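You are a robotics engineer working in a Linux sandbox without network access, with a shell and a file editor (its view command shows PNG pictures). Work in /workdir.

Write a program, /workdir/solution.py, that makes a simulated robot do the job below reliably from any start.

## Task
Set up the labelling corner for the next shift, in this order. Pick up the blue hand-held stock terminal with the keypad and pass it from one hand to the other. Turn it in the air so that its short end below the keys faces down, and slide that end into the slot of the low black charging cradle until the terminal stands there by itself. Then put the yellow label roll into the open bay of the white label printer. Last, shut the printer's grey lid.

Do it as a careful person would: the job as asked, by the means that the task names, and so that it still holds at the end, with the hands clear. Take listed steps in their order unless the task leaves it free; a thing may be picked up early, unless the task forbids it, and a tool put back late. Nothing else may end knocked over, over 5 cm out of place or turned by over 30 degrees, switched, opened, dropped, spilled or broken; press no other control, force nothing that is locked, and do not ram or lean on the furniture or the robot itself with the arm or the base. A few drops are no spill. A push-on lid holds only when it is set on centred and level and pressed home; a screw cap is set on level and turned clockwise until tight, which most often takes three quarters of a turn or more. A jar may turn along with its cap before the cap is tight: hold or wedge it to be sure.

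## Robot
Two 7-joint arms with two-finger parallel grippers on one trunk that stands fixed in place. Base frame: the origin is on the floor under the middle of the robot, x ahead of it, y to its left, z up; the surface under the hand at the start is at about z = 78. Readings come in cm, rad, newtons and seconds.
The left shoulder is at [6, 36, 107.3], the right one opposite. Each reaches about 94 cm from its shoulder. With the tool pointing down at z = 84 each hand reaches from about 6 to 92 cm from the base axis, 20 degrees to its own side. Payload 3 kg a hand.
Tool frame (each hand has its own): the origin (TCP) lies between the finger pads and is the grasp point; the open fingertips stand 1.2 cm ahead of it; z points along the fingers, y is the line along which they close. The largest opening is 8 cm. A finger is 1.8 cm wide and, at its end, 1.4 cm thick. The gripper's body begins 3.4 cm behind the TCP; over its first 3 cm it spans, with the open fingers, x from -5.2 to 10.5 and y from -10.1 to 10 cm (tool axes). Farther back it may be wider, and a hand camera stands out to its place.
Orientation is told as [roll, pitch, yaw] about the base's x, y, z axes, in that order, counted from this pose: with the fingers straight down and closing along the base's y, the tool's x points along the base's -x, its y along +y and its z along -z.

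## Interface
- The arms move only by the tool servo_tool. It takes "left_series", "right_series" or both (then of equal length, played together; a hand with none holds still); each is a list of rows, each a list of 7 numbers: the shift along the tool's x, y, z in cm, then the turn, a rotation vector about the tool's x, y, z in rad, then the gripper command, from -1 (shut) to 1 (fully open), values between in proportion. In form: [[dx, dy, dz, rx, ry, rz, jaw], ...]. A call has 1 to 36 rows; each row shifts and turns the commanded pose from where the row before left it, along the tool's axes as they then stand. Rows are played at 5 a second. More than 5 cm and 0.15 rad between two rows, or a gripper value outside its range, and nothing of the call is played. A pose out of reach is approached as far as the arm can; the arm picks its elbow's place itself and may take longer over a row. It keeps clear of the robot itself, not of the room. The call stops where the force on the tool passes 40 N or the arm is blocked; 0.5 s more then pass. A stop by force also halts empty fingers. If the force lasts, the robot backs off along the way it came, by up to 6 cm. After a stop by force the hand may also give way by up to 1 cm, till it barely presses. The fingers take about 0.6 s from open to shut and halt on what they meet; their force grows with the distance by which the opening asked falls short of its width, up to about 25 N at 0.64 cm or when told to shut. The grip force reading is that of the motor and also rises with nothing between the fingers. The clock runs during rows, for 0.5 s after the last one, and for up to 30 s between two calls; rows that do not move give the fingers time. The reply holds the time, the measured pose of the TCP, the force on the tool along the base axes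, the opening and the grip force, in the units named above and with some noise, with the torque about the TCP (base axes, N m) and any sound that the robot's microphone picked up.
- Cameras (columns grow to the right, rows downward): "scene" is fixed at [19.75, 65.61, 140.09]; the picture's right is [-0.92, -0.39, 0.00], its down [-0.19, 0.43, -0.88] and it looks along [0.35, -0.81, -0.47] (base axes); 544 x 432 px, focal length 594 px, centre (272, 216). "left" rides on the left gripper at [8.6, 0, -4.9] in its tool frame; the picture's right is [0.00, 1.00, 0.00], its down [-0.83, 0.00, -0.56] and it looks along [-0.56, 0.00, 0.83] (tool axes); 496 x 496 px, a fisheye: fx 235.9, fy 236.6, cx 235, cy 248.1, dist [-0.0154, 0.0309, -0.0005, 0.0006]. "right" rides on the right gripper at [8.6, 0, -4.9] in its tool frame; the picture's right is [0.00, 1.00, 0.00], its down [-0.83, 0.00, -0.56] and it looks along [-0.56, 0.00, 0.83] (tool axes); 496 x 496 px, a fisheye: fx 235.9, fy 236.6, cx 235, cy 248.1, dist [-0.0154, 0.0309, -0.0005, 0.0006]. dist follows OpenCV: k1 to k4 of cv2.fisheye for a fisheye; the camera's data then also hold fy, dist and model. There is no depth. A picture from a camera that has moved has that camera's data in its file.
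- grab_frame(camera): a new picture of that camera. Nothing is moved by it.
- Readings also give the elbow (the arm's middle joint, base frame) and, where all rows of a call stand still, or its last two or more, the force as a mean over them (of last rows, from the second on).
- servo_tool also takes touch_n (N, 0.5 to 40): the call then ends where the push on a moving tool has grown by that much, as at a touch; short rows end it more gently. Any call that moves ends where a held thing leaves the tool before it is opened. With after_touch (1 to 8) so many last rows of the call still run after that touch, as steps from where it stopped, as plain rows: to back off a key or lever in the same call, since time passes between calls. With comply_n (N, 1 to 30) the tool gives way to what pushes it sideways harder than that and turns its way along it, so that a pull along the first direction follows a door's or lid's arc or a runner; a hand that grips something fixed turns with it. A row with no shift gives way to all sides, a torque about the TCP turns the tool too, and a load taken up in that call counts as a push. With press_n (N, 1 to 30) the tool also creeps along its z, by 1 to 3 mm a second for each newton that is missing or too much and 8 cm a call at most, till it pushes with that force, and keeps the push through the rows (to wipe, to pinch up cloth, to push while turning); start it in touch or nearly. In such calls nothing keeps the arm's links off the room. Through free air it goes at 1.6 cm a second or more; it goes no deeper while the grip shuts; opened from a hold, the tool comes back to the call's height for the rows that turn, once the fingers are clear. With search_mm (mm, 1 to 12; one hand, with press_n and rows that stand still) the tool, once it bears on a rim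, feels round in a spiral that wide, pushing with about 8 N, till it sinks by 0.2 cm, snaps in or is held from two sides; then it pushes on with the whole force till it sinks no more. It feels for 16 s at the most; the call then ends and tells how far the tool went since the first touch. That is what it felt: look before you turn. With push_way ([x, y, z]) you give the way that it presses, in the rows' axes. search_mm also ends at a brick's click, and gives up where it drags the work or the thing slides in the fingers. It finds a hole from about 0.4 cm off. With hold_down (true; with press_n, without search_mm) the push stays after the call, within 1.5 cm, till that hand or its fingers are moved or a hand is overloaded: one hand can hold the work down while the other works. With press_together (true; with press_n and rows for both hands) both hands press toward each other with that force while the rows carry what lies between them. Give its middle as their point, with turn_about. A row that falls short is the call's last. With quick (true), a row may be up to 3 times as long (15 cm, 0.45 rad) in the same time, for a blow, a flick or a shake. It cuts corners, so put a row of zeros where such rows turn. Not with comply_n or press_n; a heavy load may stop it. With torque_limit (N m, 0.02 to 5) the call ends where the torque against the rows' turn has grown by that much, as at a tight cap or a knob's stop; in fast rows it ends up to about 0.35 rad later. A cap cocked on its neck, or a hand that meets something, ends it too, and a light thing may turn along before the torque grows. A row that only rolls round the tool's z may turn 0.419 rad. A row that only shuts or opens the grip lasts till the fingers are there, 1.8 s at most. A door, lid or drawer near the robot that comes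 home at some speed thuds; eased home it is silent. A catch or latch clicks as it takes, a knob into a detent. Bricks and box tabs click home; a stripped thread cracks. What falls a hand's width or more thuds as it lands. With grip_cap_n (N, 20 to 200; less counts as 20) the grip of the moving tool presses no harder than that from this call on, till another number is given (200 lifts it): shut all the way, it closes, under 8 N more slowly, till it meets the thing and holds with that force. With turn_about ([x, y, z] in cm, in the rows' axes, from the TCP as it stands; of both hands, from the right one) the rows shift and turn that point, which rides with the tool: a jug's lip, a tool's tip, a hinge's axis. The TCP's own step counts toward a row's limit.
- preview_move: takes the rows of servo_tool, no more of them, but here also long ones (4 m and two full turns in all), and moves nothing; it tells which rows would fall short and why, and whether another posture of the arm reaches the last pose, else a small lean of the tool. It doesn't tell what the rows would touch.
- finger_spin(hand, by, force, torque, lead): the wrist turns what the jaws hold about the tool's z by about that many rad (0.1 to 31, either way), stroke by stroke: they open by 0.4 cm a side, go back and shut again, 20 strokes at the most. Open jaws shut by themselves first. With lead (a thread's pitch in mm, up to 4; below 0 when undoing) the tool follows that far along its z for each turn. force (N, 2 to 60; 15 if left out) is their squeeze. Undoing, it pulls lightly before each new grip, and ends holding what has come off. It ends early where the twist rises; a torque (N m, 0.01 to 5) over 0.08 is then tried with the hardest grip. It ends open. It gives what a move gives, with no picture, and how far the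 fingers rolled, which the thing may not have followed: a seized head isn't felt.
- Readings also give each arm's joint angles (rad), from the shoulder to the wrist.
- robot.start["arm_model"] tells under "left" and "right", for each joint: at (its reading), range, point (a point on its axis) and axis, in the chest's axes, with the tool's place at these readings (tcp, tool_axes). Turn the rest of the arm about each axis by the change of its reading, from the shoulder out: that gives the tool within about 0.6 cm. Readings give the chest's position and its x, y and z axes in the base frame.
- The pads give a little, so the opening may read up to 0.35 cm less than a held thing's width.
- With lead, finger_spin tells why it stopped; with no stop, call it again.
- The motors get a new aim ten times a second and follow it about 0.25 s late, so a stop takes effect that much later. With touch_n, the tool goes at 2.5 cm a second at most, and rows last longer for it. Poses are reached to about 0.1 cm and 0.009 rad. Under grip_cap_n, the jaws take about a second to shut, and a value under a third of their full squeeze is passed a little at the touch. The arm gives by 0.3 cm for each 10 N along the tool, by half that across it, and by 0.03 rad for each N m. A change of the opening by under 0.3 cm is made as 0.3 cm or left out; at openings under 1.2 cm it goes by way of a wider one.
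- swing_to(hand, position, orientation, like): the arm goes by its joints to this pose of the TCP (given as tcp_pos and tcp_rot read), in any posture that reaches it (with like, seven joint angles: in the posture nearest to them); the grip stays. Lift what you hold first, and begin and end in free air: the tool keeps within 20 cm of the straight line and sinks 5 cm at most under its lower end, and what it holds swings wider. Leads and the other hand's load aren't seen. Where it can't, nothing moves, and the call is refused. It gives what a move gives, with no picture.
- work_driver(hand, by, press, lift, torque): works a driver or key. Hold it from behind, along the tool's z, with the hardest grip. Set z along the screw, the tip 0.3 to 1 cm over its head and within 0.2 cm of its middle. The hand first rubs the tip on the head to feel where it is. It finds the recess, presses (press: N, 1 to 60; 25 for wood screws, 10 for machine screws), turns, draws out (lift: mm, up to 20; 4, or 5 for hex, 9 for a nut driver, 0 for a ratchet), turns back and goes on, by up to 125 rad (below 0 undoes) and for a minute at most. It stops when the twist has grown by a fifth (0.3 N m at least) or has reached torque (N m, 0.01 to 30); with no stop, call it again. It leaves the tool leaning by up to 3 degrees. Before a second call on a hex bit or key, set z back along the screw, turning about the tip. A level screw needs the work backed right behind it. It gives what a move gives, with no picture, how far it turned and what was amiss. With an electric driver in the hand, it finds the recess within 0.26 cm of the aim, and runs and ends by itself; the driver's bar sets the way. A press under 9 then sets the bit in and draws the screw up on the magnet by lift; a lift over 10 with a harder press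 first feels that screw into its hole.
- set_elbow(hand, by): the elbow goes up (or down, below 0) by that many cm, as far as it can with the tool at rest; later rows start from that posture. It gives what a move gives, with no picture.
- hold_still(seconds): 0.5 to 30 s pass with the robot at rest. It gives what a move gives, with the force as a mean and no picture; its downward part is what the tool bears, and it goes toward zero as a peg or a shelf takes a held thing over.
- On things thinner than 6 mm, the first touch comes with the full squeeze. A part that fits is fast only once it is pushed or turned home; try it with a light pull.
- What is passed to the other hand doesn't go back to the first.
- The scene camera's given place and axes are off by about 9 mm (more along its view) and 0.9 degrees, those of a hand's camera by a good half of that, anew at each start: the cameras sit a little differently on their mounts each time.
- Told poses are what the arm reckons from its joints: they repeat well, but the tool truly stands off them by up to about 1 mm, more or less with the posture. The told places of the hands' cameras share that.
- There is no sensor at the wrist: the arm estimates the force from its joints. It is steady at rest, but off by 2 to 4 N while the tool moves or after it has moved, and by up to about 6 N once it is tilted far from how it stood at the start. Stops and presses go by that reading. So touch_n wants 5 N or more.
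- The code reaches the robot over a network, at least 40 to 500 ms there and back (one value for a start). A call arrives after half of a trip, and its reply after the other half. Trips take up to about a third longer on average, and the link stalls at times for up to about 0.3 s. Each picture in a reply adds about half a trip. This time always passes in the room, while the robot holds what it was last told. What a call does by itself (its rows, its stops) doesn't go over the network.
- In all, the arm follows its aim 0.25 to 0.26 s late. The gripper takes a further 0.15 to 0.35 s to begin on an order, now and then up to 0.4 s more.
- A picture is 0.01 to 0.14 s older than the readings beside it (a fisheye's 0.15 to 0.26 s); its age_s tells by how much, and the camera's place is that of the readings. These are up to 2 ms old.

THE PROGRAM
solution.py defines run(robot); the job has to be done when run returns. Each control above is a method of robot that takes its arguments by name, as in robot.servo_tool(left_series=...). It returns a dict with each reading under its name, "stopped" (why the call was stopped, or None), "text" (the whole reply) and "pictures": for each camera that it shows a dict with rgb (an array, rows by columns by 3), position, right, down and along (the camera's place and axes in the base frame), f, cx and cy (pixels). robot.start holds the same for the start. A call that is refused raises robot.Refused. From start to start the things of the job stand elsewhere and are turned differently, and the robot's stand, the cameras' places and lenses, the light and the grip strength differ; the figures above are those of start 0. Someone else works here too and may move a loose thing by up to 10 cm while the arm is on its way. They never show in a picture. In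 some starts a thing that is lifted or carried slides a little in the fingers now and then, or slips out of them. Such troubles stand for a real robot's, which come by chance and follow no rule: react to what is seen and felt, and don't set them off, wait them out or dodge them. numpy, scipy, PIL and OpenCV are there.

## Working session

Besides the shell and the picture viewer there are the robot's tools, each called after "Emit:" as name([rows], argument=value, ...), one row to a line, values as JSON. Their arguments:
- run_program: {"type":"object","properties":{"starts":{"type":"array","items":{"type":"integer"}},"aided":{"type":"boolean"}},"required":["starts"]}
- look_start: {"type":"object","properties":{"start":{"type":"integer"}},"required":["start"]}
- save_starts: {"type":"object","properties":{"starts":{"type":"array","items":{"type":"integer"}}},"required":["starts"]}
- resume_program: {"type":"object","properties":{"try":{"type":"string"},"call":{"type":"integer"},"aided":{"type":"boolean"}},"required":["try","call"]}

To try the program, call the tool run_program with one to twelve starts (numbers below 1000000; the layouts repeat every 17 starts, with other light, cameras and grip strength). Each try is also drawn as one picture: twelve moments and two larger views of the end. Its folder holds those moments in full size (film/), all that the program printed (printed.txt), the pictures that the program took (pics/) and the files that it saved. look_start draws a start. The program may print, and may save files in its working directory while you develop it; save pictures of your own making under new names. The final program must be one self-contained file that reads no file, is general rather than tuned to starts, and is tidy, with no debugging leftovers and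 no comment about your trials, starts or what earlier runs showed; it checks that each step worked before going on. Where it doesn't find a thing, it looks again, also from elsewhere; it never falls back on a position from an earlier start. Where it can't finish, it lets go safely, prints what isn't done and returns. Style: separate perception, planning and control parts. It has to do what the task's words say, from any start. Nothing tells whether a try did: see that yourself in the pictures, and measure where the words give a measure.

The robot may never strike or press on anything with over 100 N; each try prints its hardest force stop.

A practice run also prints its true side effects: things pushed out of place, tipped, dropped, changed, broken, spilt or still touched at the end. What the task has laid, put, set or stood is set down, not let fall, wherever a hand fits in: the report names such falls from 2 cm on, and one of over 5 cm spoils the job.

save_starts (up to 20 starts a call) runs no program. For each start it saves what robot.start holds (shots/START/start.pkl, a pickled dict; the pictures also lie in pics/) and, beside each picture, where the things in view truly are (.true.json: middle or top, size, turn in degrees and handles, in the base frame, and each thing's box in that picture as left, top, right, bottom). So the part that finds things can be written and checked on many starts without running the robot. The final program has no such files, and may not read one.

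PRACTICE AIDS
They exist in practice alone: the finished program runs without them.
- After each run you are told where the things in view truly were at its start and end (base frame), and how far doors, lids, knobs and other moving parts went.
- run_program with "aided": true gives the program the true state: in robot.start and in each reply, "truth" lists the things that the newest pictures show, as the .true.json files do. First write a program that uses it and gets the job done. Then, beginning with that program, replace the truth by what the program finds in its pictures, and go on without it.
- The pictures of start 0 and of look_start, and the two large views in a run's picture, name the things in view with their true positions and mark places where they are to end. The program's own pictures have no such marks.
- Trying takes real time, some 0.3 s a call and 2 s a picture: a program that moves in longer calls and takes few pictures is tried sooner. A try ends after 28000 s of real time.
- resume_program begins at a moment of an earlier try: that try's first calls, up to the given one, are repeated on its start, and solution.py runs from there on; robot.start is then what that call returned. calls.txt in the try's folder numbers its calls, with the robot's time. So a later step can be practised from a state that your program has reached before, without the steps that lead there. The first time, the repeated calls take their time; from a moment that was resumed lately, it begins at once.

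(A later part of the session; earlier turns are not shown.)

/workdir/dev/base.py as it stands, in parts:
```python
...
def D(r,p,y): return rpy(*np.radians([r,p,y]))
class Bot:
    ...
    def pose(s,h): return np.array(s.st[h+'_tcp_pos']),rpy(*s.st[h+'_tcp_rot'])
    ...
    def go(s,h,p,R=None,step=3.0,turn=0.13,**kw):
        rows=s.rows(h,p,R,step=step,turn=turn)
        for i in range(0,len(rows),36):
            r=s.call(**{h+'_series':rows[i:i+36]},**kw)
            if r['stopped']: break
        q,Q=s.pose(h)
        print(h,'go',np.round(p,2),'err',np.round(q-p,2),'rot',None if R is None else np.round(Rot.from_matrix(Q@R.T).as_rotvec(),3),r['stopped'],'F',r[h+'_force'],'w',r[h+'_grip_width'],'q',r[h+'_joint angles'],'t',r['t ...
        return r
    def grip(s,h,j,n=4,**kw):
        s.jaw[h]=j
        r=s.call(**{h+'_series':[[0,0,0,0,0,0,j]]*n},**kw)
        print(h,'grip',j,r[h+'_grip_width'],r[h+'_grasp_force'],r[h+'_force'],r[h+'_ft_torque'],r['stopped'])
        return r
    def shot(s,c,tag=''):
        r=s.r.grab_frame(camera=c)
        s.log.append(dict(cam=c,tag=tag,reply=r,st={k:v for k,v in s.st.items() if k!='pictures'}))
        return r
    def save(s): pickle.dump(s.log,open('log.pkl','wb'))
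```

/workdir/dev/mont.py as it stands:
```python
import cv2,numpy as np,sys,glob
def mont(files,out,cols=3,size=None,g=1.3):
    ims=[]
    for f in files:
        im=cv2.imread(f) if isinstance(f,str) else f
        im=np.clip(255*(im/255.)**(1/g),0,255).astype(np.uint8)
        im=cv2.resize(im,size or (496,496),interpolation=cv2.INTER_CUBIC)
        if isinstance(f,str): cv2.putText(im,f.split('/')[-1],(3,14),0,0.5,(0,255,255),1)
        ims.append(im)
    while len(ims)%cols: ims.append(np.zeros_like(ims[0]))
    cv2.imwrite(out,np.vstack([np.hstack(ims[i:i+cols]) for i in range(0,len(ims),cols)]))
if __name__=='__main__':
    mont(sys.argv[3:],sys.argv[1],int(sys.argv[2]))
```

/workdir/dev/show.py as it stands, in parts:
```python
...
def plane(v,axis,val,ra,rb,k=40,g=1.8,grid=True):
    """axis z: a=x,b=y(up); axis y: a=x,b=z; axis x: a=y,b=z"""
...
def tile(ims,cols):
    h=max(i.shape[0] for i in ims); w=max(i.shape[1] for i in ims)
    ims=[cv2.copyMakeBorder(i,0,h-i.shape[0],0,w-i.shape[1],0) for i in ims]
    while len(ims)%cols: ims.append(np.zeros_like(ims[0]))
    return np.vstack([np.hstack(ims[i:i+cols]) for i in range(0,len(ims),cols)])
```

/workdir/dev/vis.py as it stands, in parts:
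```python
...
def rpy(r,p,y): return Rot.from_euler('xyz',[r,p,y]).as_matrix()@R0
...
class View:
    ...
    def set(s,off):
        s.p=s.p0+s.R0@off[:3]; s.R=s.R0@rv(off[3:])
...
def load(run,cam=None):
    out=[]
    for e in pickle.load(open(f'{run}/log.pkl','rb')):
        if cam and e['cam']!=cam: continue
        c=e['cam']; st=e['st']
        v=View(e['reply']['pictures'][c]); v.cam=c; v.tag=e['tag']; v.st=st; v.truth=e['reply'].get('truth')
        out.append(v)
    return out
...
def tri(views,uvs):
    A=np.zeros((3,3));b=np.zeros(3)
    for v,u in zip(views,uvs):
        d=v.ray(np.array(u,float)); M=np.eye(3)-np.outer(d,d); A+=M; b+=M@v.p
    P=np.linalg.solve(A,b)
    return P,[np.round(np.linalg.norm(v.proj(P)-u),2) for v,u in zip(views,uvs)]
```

View /workdir/pics/a.png

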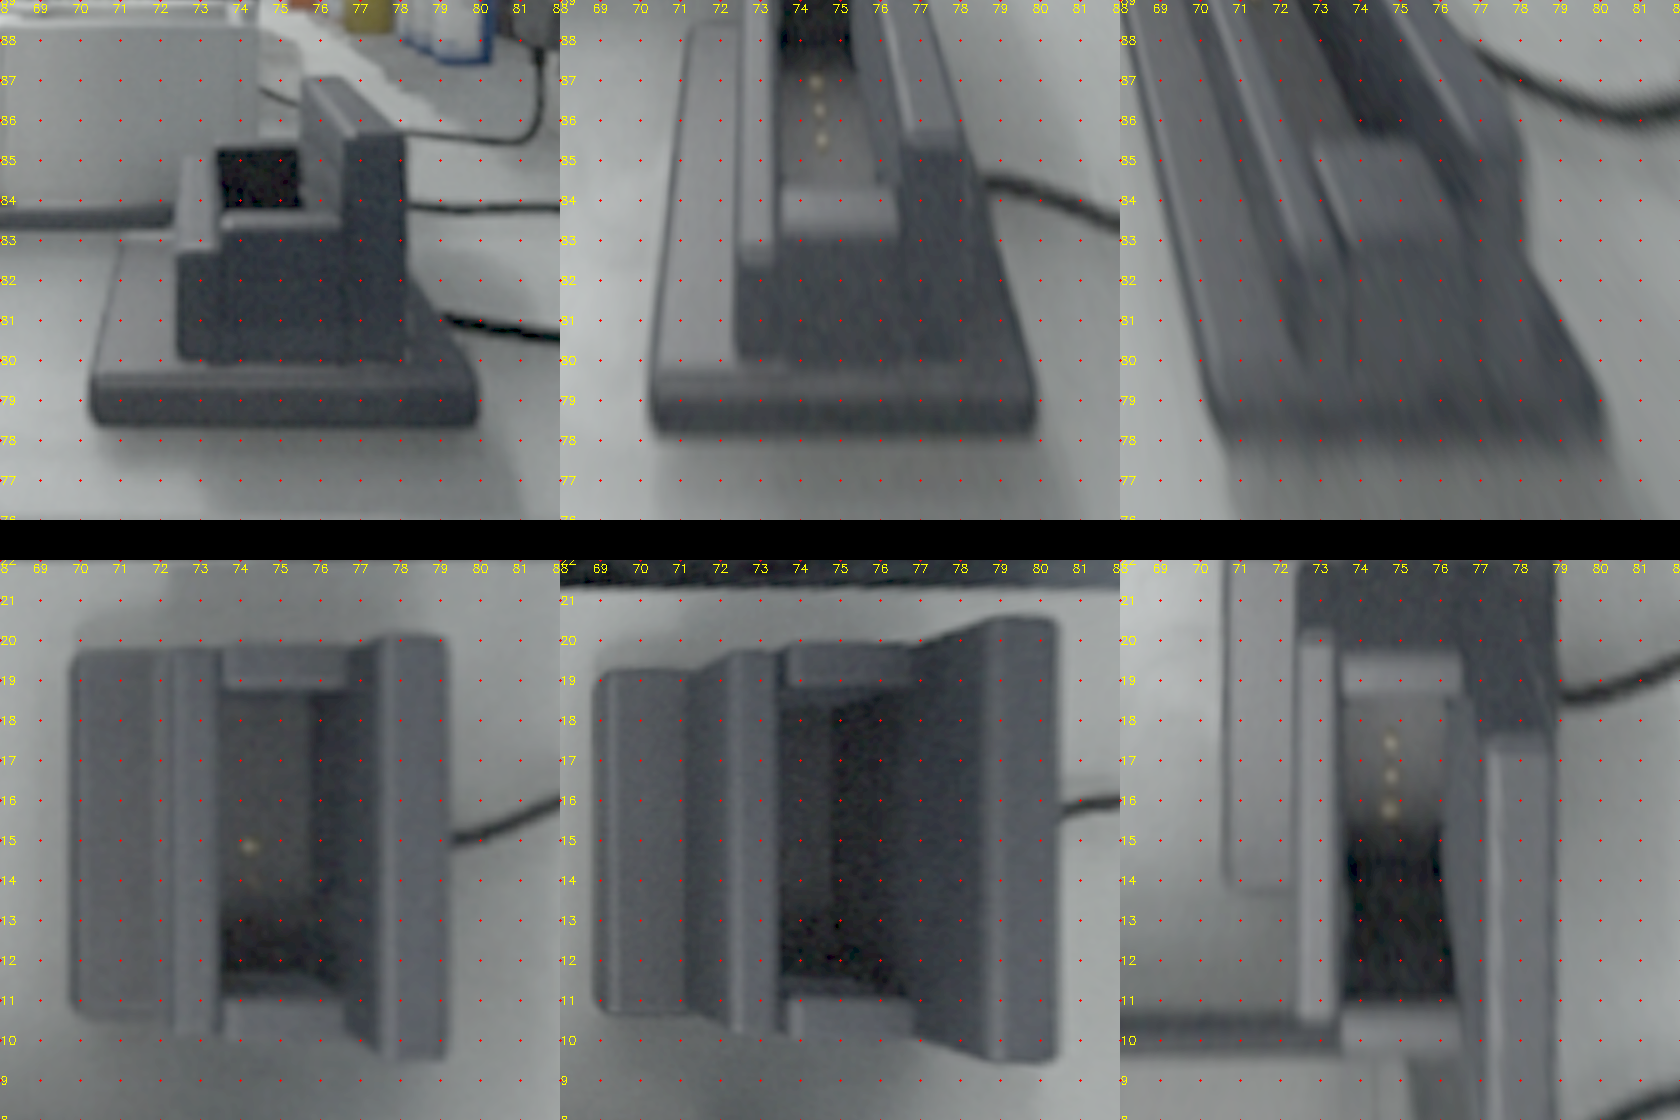

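```bash
cd /workdir; cat > /tmp/t.py <<'E'
import sys; sys.path.insert(0,'dev')
from show import *
V=load('runs/002_start0','left'); x=np.load('runs/002_start0/off_left.npy')
for v in V: v.set(x)
ims=[plane(V[10],'z',87,(50,80),(-10,8),k=30,g=1.3),plane(V[11],'z',87,(50,80),(-10,8),k=30,g=1.3),plane(V[10],'z',79.4,(50,80),(-10,8),k=30,g=1.3),
 plane(V[14],'y',5,(50,80),(76,94),k=30,g=1.3),plane(V[8],'y',5,(50,80),(76,100),k=30,g=1.3),plane(V[13],'z',80.4,(35,55),(-3,9),k=45,g=1.3)]
cv2.imwrite('pics/a.png',tile(ims,2))
E
python3 /tmp/t.py
```

```text
(no output)
```

View /workdir/pics/a.png

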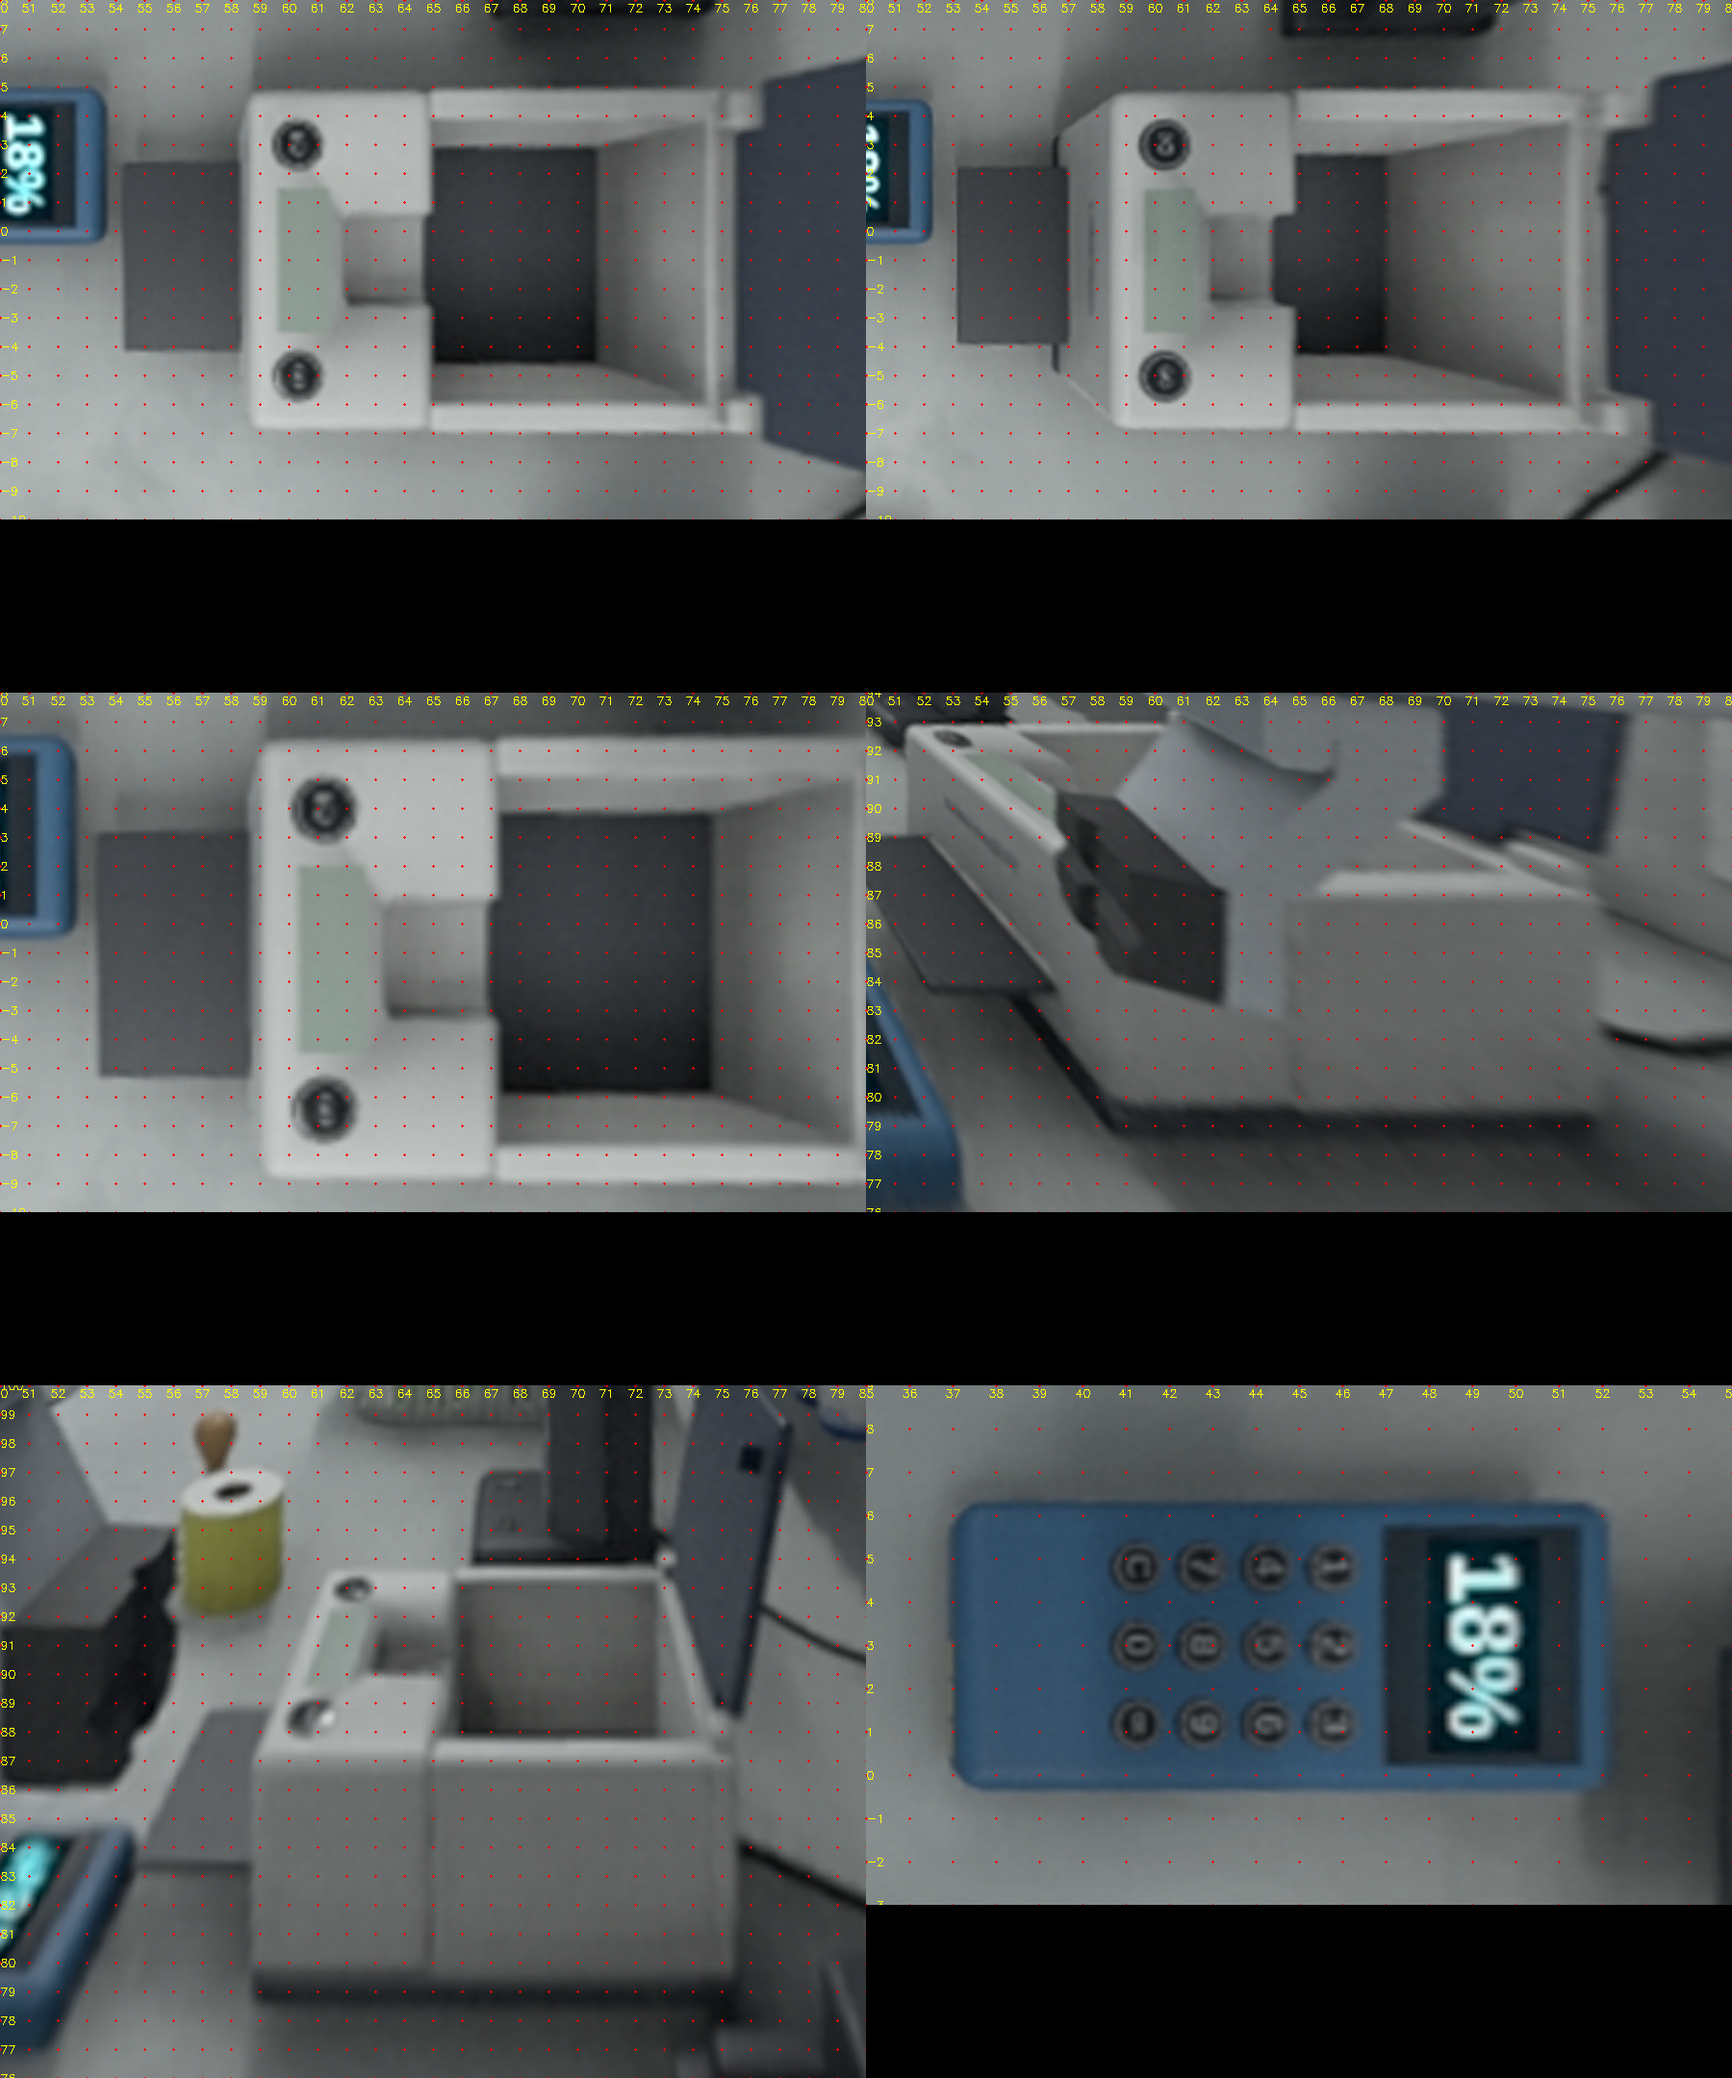

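```bash
cd /workdir; cat > /tmp/t.py <<'E'
import sys; sys.path.insert(0,'dev')
from show import *
import copy
V=load('runs/002_start0','left'); x=np.load('runs/002_start0/off_left.npy')
for v in V: v.set(x)
v=copy.copy(V[13]); p=np.array(v.st['left_tcp_pos']); R=rpy(*v.st['left_tcp_rot'])
v.p=R.T@(v.p-p); v.R=R.T@v.R; print(v.p, v.R)
ims=[plane(v,'x',0.9,(-9,9),(-6,3),k=50,g=1.6),plane(V[10],'x',76.8,(-10,8),(86,102),k=40,g=1.6),
plane(V[6],'y',21,(76,100),(76,96),k=35,g=1.3),plane(V[8],'y',21,(76,100),(76,96),k=35,g=1.3)]
cv2.imwrite('pics/a.png',tile(ims,2))
E
python3 /tmp/t.py; python3 dev/mont.py pics/b.png 3 shots/{1,2,7,13,14,15}/pics/000_right.png
```

```text
[ 8.53181755 -0.23168181 -5.58197542] [[ 9.07627361e-04 -8.24093319e-01 -5.66453333e-01]
 [ 9.99994748e-01  2.51040867e-03 -2.04992777e-03]
 [ 3.11136113e-03 -5.66448497e-01  8.24091269e-01]]
```

View /workdir/pics/a.png

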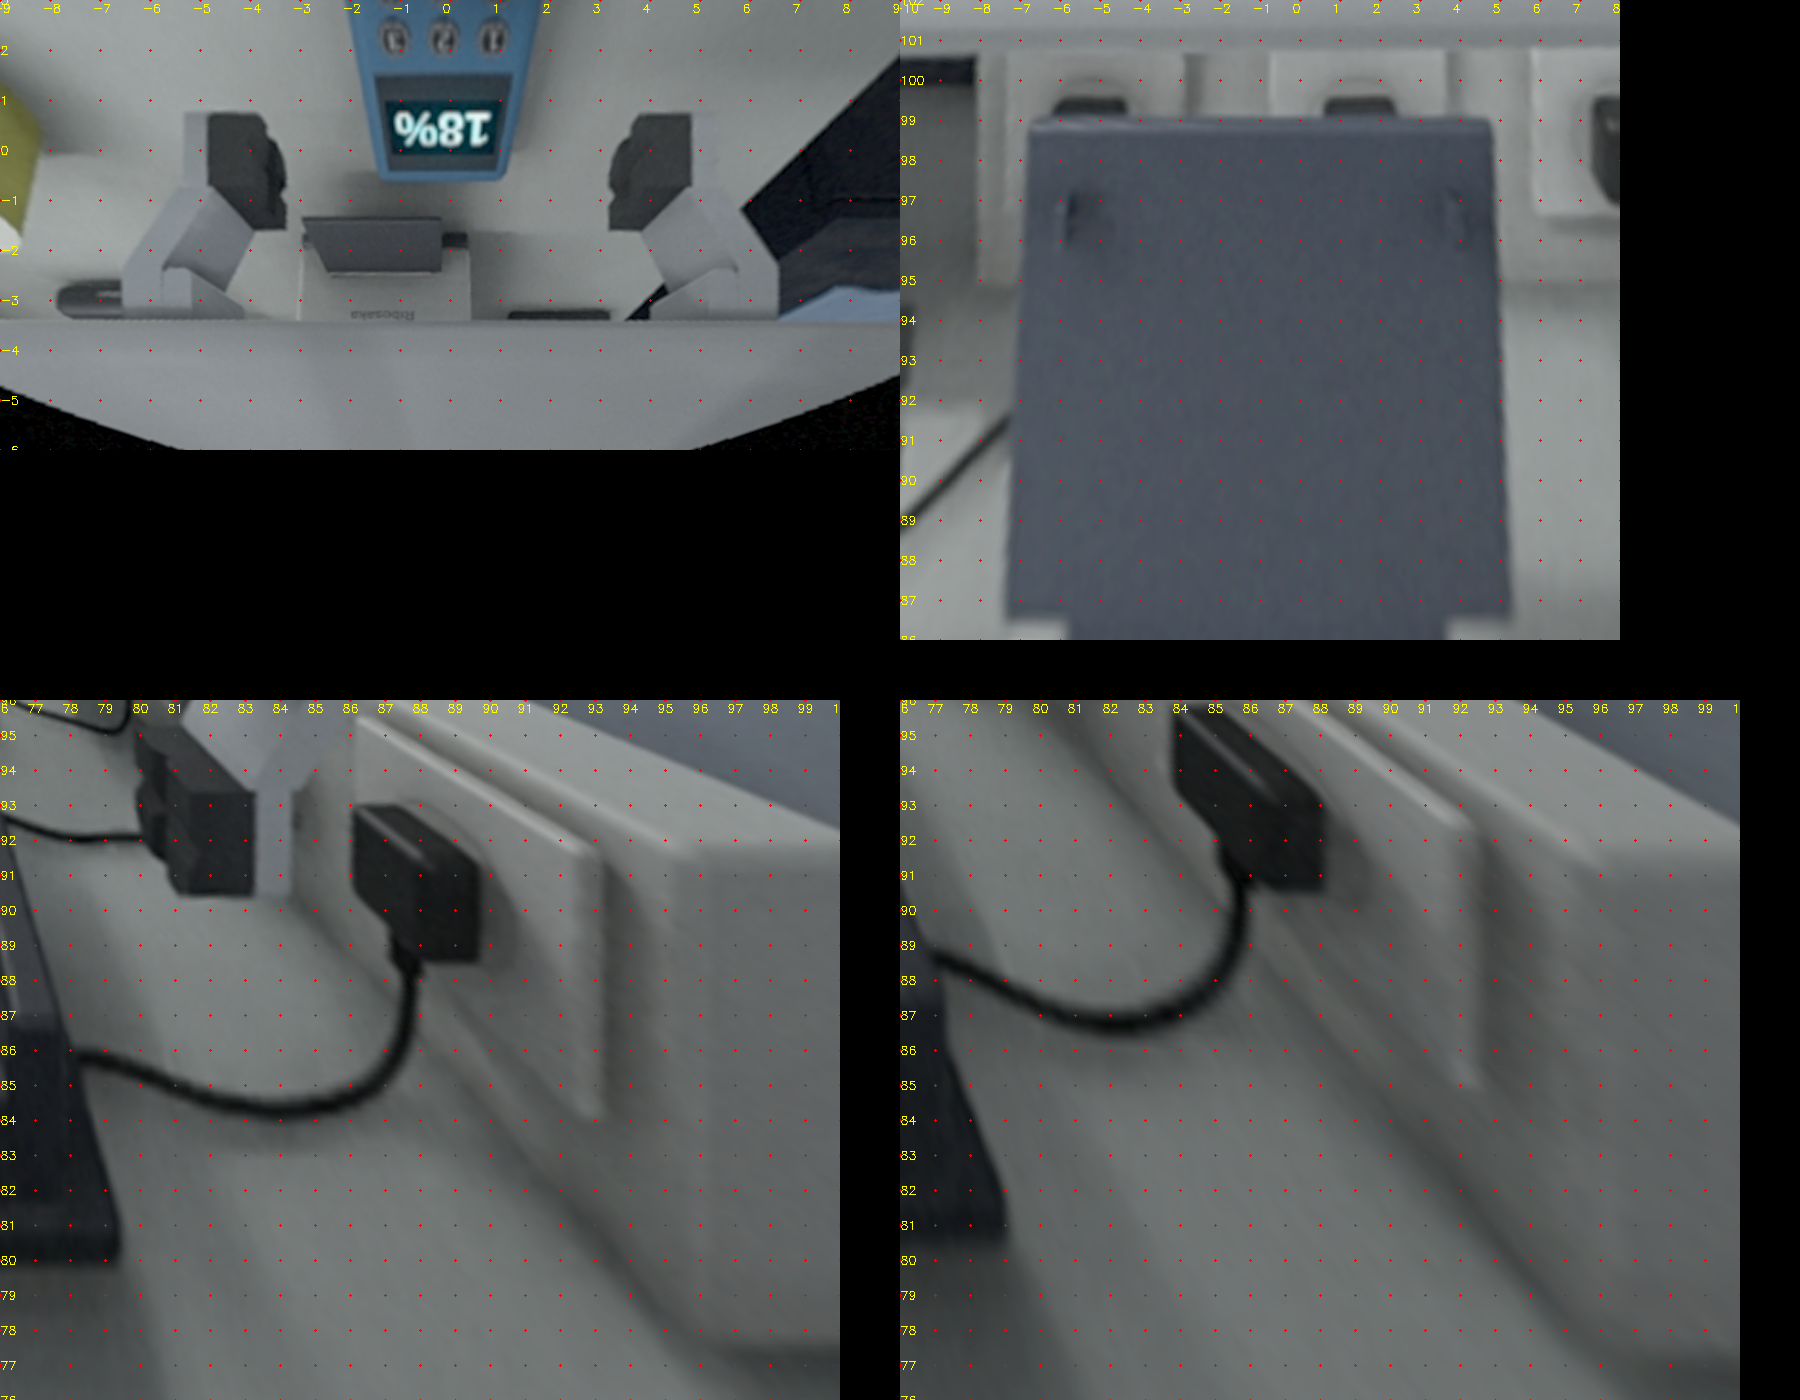

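View /workdir/pics/b.png

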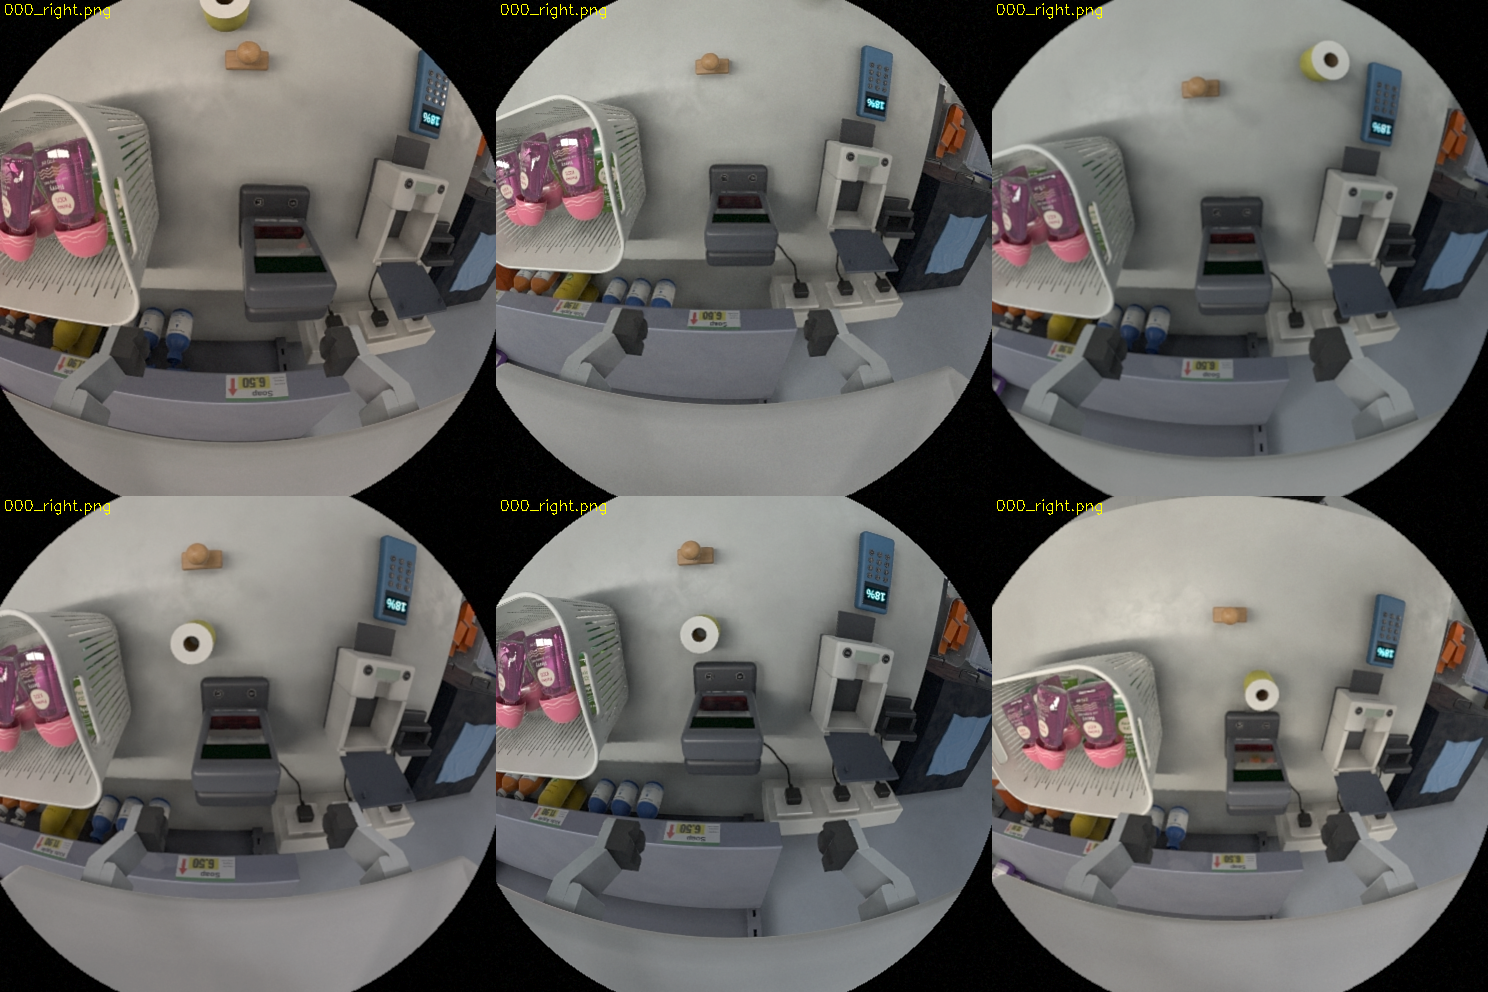

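```bash
cd /workdir; cat > /tmp/t.py <<'E'
import sys; sys.path.insert(0,'dev')
from show import *
def S(s,c): return View(pickle.load(open(f'shots/{s}/start.pkl','rb'))['pictures'][c])
a,b,c=S(1,'right'),S(2,'right'),S(14,'right')
print('shelf corner top front',tri([b,c],[(795-496,323),(781-496,847-496)]))
print('shelf corner bottom front',tri([b,c],[(795-496,310),(779-496,823-496)]))
ims=[plane(v,'z',z,(60,110),(-40,10),k=10,g=1.3,grid=False) for z in (108,111) for v in (b,c,S(0,'right'))]
cv2.imwrite('pics/a.png',tile(ims,3))
E
python3 /tmp/t.py
```

```text
shelf corner top front (array([ 71.82069947, -20.05909335, 112.10943568]), [np.float64(7.28), np.float64(8.08)])
shelf corner bottom front (array([ 77.81810149, -17.96684116, 105.16296733]), [np.float64(2.21), np.float64(2.38)])
```

View /workdir/pics/a.png

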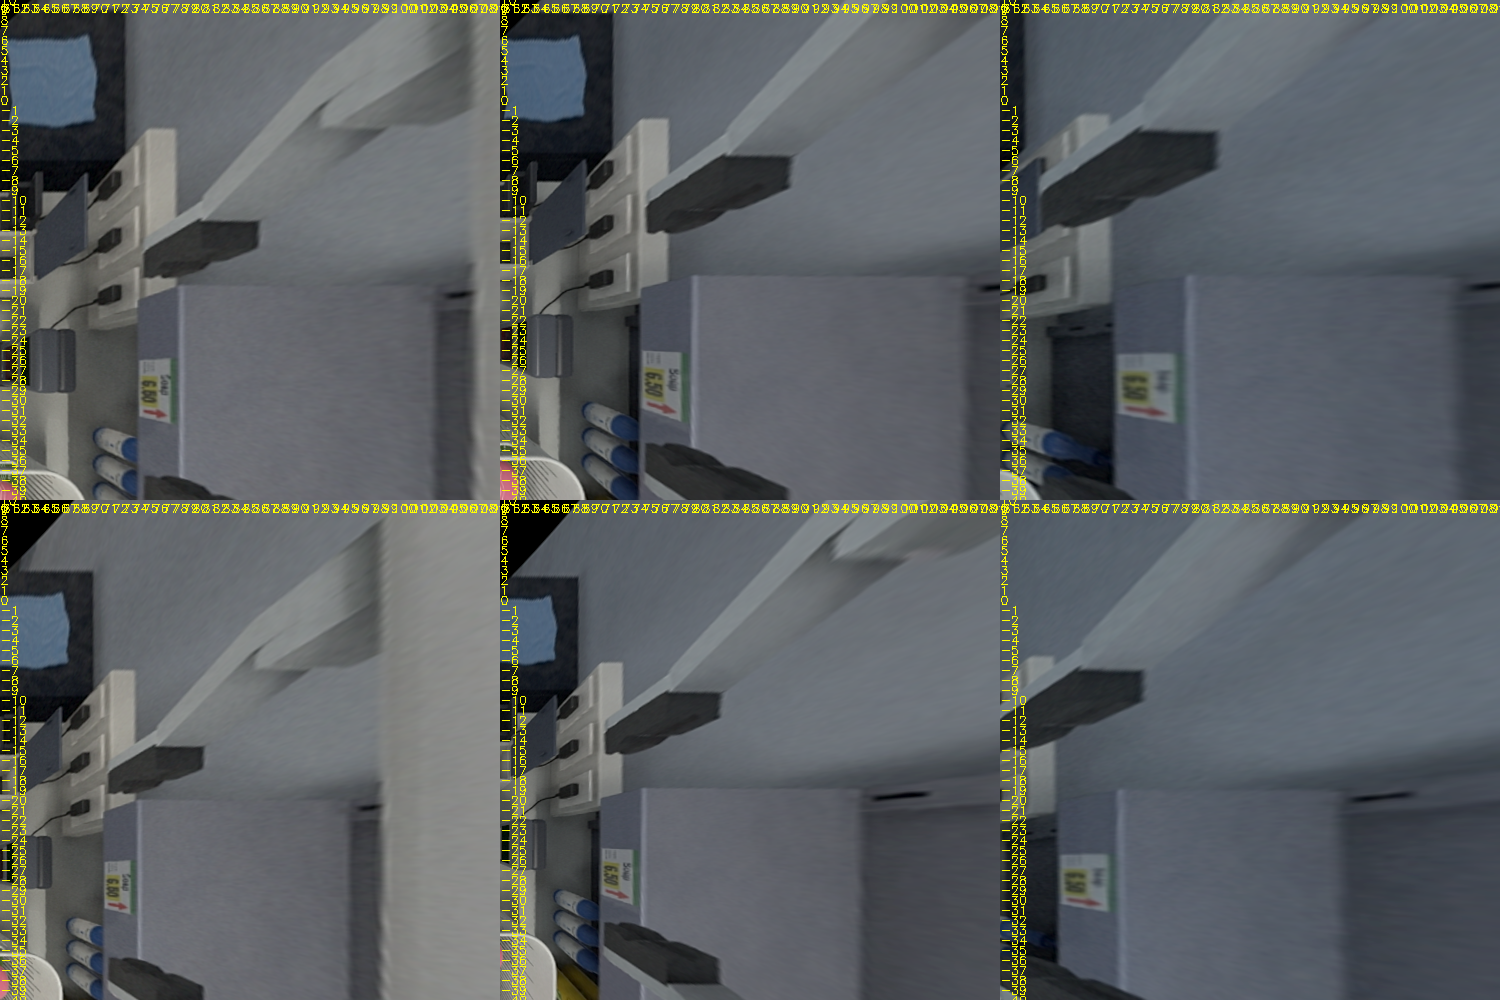

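```bash
cd /workdir && cat > dev/e2.py <<'E'
def tr(r,name):
    for t in r.get('truth',[]):
        if t['name']==name: return t
def show(r,name):
    t=tr(r,name)
    print('  TRUE',name,t and {k:v for k,v in t.items() if k in('centre','yaw','tilt','foot_top_z','now','top')})
def run(robot):
    b=Bot(robot); s=robot.start
    T=np.array(tr(s,'stock terminal')['centre']); W=np.array(tr(s,'charging cradle well')['top'])
    b.go('left',[45,35,112],D(-30,0,0))
    g=T+[-1.0,0,0.4]
    b.go('right',g+[0,0,20],D(0,0,0)); robot.hold_still(seconds=0.5); b.shot('right')
    b.go('right',g+[0,0,6],D(0,0,0)); b.shot('right')
    b.go('right',g,D(0,0,0),step=1,touch_n=8); b.shot('right')
    r=robot.hold_still(seconds=1); print(r['right_force'])
    b.grip('right',-1,5); show(b.shot('right'),'stock terminal')
    b.go('right',g+[0,0,4],D(0,0,0),step=1)
    r=robot.hold_still(seconds=1); print(r['right_force'],r['right_ft_torque'])
    show(b.shot('right'),'stock terminal')
    b.go('right',g+[0,0,14],D(0,0,0))
    H=np.array([42,0,96.]); RR=D(0,0,90); RR=Rot.from_euler('x',20,degrees=True).as_matrix()@RR
    b.go('right',H,RR); show(b.shot('right'),'stock terminal')
    p,R=b.pose('right'); L=-R[:,0]; N=-R[:,2]
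    C=p+1.0*L-0.4*N
    RL=np.column_stack([np.cross(N,L),np.cross(-L,np.cross(N,L)),-L])
    b.jaw['left']=0.3
    b.go('left',C+L*20,RL); b.shot('left'); b.shot('scene')
    b.go('left',C+L*11,RL); b.shot('left')
    b.go('left',C+L*5.25,RL,step=1,touch_n=8); b.shot('left'); b.shot('right'); b.shot('scene')
    b.grip('left',-1,5); print(b.st['text'])
    b.grip('right',1,5); print(b.st['text']); show(b.shot('right'),'stock terminal')
    b.go('right',p+N*8,R,step=1.5); show(b.shot('right'),'stock terminal')
    b.go('right',[42,-22,108],D(0,0,45)); 
    b.go('left',[52,15,104],D(0,0,-90)); show(b.shot('left'),'stock terminal'); b.shot('scene')
    b.go('left',W+[0,0,13+8],D(0,0,-90)); show(b.shot('left'),'stock terminal'); b.shot('scene')
    b.go('left',W+[0,0,13+4.5],D(0,0,-90),step=1,touch_n=8); show(b.shot('left'),'stock terminal')
    r=b.go('left',W+[0,0,13-1],D(0,0,-90),step=0.5,touch_n=8); print(r['text']); show(b.shot('left'),'stock terminal'); b.shot('scene')
    b.grip('left',0.3,5)
    b.go('left',W+[0,0,21],D(0,0,-90),step=1); show(b.shot('left'),'stock terminal')
    b.go('left',[50,30,110],D(0,0,-30)); show(b.shot('left'),'stock terminal')
    # finger clearance in the bay
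    B=np.array(tr(s,'printer roll bay')['top'])
    b.go('right',[B[0]-8,B[1],100],D(0,0,0))
    for w in (6.2,6.8,7.6):
        b.jaw['right']=w/4-1
        b.go('right',[B[0]-0.5,B[1],89],D(0,0,0))
        r=b.go('right',[B[0]-0.5,B[1],84],D(0,0,0),step=0.25,touch_n=6); print(w,r['right_tcp_pos'])
        b.shot('right')
    b.go('right',[B[0]-0.5,B[1],92],D(0,0,0))
    b.go('right',[45,0,95],D(0,0,0))
    b.jaw['right']=-1
    b.go('right',[45,0,81],D(0,0,0))
    r=b.go('right',[45,0,78],D(0,0,0),step=0.2,touch_n=6); print(r['right_tcp_pos'])
    b.go('right',[45,0,95],D(0,0,0))
    b.save()
E
cat dev/base.py dev/e2.py > solution.py
```

```text
(no output)
```

Emit:
run_program(starts=[0], aided=true)

```text
start 0: the program ran to its end; ended at 79 s after 63 calls; force stops 0; side effects: none; picture: runs/003_start0/film.png
truly, at the start (base frame, cm): stock terminal middle [44.8, 3.0, 79.2], turned -90.0 degrees; charging cradle well top [75.0, 15.0, 79.8], turned -90.0 degrees; label roll middle [49.5, -20.5, 81.1], turned -28.0 degrees; printer roll bay top [69.7, -1.0, 79.4], turned -90.0 degrees; printer lid middle [76.3, -1.0, 92.9], turned to 100.0 degrees (shut 0.0, open 100.0); printer power key middle [60.2, 3.0, 87.0], slid to -0.0 (shut 0.0, open 0.2); rubber stamp middle [45.0, -30.0, 81.9], turned -90.0 degrees; print key middle [60.2, -5.0, 87.0], slid to -0.0 (shut 0.0, open 0.2); charging cradle middle [75.0, 15.0, 81.8], turned -90.0 degrees; price checker middle [71.0, -25.0, 88.0], turned -90.0 degrees; kids wash bottle middle [60.2, -53.9, 90.8], turned -87.0 degrees; dome cap middle [57.0, -49.3, 86.1], turned 88.0 degrees; terminal one key middle [45.6, 4.8, 80.4], slid to -0.0 (shut 0.0, open 0.2); label printer middle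 [64.5, -1.0, 82.9], turned -90.0 degrees; terminal four key middle [44.1, 4.8, 80.4], slid to -0.0 (shut 0.0, open 0.2); price checker clear key middle [67.2, -27.8, 81.2], slid to -0.0 (shut 0.0, open 0.2)
truly, at the end (base frame, cm): stock terminal middle [75.0, 15.1, 87.6], turned -90.0 degrees; charging cradle well top [75.0, 15.0, 79.8], turned -90.0 degrees; label roll middle [49.5, -20.5, 81.1], turned -28.0 degrees; printer lid middle [76.3, -1.0, 92.9], turned to 100.0 degrees (shut 0.0, open 100.0); printer power key middle [60.2, 3.0, 87.0], slid to -0.0 (shut 0.0, open 0.2); print key middle [60.2, -5.0, 87.0], slid to -0.0 (shut 0.0, open 0.2); label printer middle [64.5, -1.0, 82.9], turned -90.0 degrees; terminal three key middle [73.8, 13.3, 88.4], slid to -0.0 (shut 0.0, open 0.2); terminal six key middle [73.8, 13.3, 86.9], slid to -0.0 (shut 0.0, open 0.2); terminal nine key middle [73.8, 13.3, 85.4], slid to -0.0 (shut 0.0, open 0.2); terminal two key middle [73.8, 15.1, 88.4], slid to -0.0 (shut 0.0, open 0.2); rubber stamp middle [45.0, -30.0, 81.9], turned -90.0 degrees; terminal five key middle [73.8, 15.1, 86.9], slid to -0.0 (shut 0.0, open 0.2); terminal enter key middle [73.8, 13.3, 83.9], slid to -0.0 (shut 0.0, open 0.2); left bench drawer middle [39.7, -11.6, 63.7], slid to 0.0 (shut 0.0, open 38.0); terminal eight key middle [73.8, 15.1, 85.4], slid to -0.0 (shut 0.0, open 0.2)
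truly, parts that move: printer lid turns from 0 (shut) to 100 (open) degrees: 100 at the start, 100 to 100 on the way, 100 at the end; printer power key slides from 0 (shut) to 2 (open) mm: -0 at the start, -0 to -0 on the way, -0 at the end; print key slides from 0 (shut) to 2 (open) mm: -0 at the start, -0 to -0 on the way, -0 at the end; terminal one key slides from 0 (shut) to 2 (open) mm: -0 at the start, -0 to -0 on the way, -0 at the end; terminal four key slides from 0 (shut) to 2 (open) mm: -0 at the start, -0 to -0 on the way, -0 at the end; price checker clear key slides from 0 (shut) to 2 (open) mm: -0 at the start, -0 to -0 on the way, -0 at the end; terminal seven key slides from 0 (shut) to 2 (open) mm: -0 at the start, -0 to -0 on the way, -0 at the end; terminal clear key slides from 0 (shut) to 2 (open) mm: -0 at the start, -0 to -0 on the way, -0 at the end
.  89. ] err [0.04 0.1  0.22] rot [ 0.005 -0.003  0.003] None F [-0.2, -0.3, -1.1] w 6.2 q [0.068, 0.831, 0.585, 1.433, -0.496, 1.021, 0.757] t 58.4
right go [69.2 -1.  84. ] err [ 0.16 -0.05  1.99] rot [ 0.007 -0.005  0.002] stopped in row 15 (right hand): the force on the tool changed by as much as was asked; the commanded pose now lies on the row's line, as far along as the tool got F [0.2, 1.5, 0.9] w 6.17 q [0.084, 0.876, 0.557, 1.435, -0.511, 0.969, 0.764] t 62.0
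6.2 [69.36, -1.05, 85.99]
right go [69.2 -1.  89. ] err [-0.07 -0.03 -0.07] rot [-0.005 -0.     0.002] None F [1.4, 0.6, 0.5] w 6.78 q [0.082, 0.827, 0.567, 1.435, -0.489, 1.023, 0.757] t 63.0
right go [69.2 -1.  84. ] err [-0.06 -0.01  2.51] rot [-0.003 -0.     0.004] stopped in row 13 (right hand): the force on the tool changed by as much as was asked; the commanded pose now lies on the row's line, as far along as the tool got F [-0.3, 0.6, 0.5] w 6.76 q [0.094, 0.864, 0.548, 1.436, -0.499, 0.984, 0.761] t 66.1
6.8 [69.14, -1.01, 86.51]
right go [69.2 -1.  89. ] err [ 0.    0.   -0.07] rot [ 0.     0.    -0.005] None F [1.3, 2.0, -1.8] w 7.57 q [0.087, 0.827, 0.559, 1.433, -0.476, 1.018, 0.757] t 67.4
right go [69.2 -1.  84. ] err [0.02 0.02 4.24] rot [ 0.     0.    -0.005] stopped in row 5 (right hand): the force on the tool changed by as much as was asked; the commanded pose now lies on the row's line, as far along as the tool got F [-0.5, 0.8, 1.1] w 7.57 q [0.093, 0.836, 0.552, 1.433, -0.478, 1.007, 0.759] t 69.0
7.6 [69.22, -0.98, 88.24]
right go [69.2 -1.  92. ] err [ 0.04 -0.09  0.01] rot [ 0.    -0.002  0.001] None F [-0.7, -1.2, -3.3] w 7.57 q [0.082, 0.782, 0.569, 1.426, -0.45, 1.063, 0.735] t 70.1
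right go [45  0 95] err [ 0.02 -0.04  0.03] rot [0. 0. 0.] None F [1.5, 0.8, -3.4] w 7.57 q [-0.065, 0.164, 0.815, 2.262, -0.173, 0.773, 0.869] t 72.5
right go [45  0 81] err [-0.07  0.04 -0.05] rot [0.002 0.    0.   ] None F [0.0, 1.2, 0.2] w 0.0 q [0.12, 0.511, 0.578, 2.253, -0.565, 0.518, 1.14] t 74.0
right go [45  0 78] err [-0.05  0.09  1.24] rot [0.002 0.    0.   ] stopped in row 11 (right hand): the force on the tool changed by as much as was asked; the commanded pose now lies on the row's line, as far along as the tool got F [-0.4, 0.1, 1.0] w 0.0 q [0.152, 0.55, 0.538, 2.239, -0.599, 0.49, 1.164] t 76.8
[44.95, 0.09, 79.24]
right go [45  0 95] err [0.03 0.1  0.02] rot [0.003 0.    0.   ] None F [0.4, 3.2, -1.4] w 0.0 q [-0.056, 0.166, 0.808, 2.262, -0.169, 0.77, 0.866] t 78.6
```

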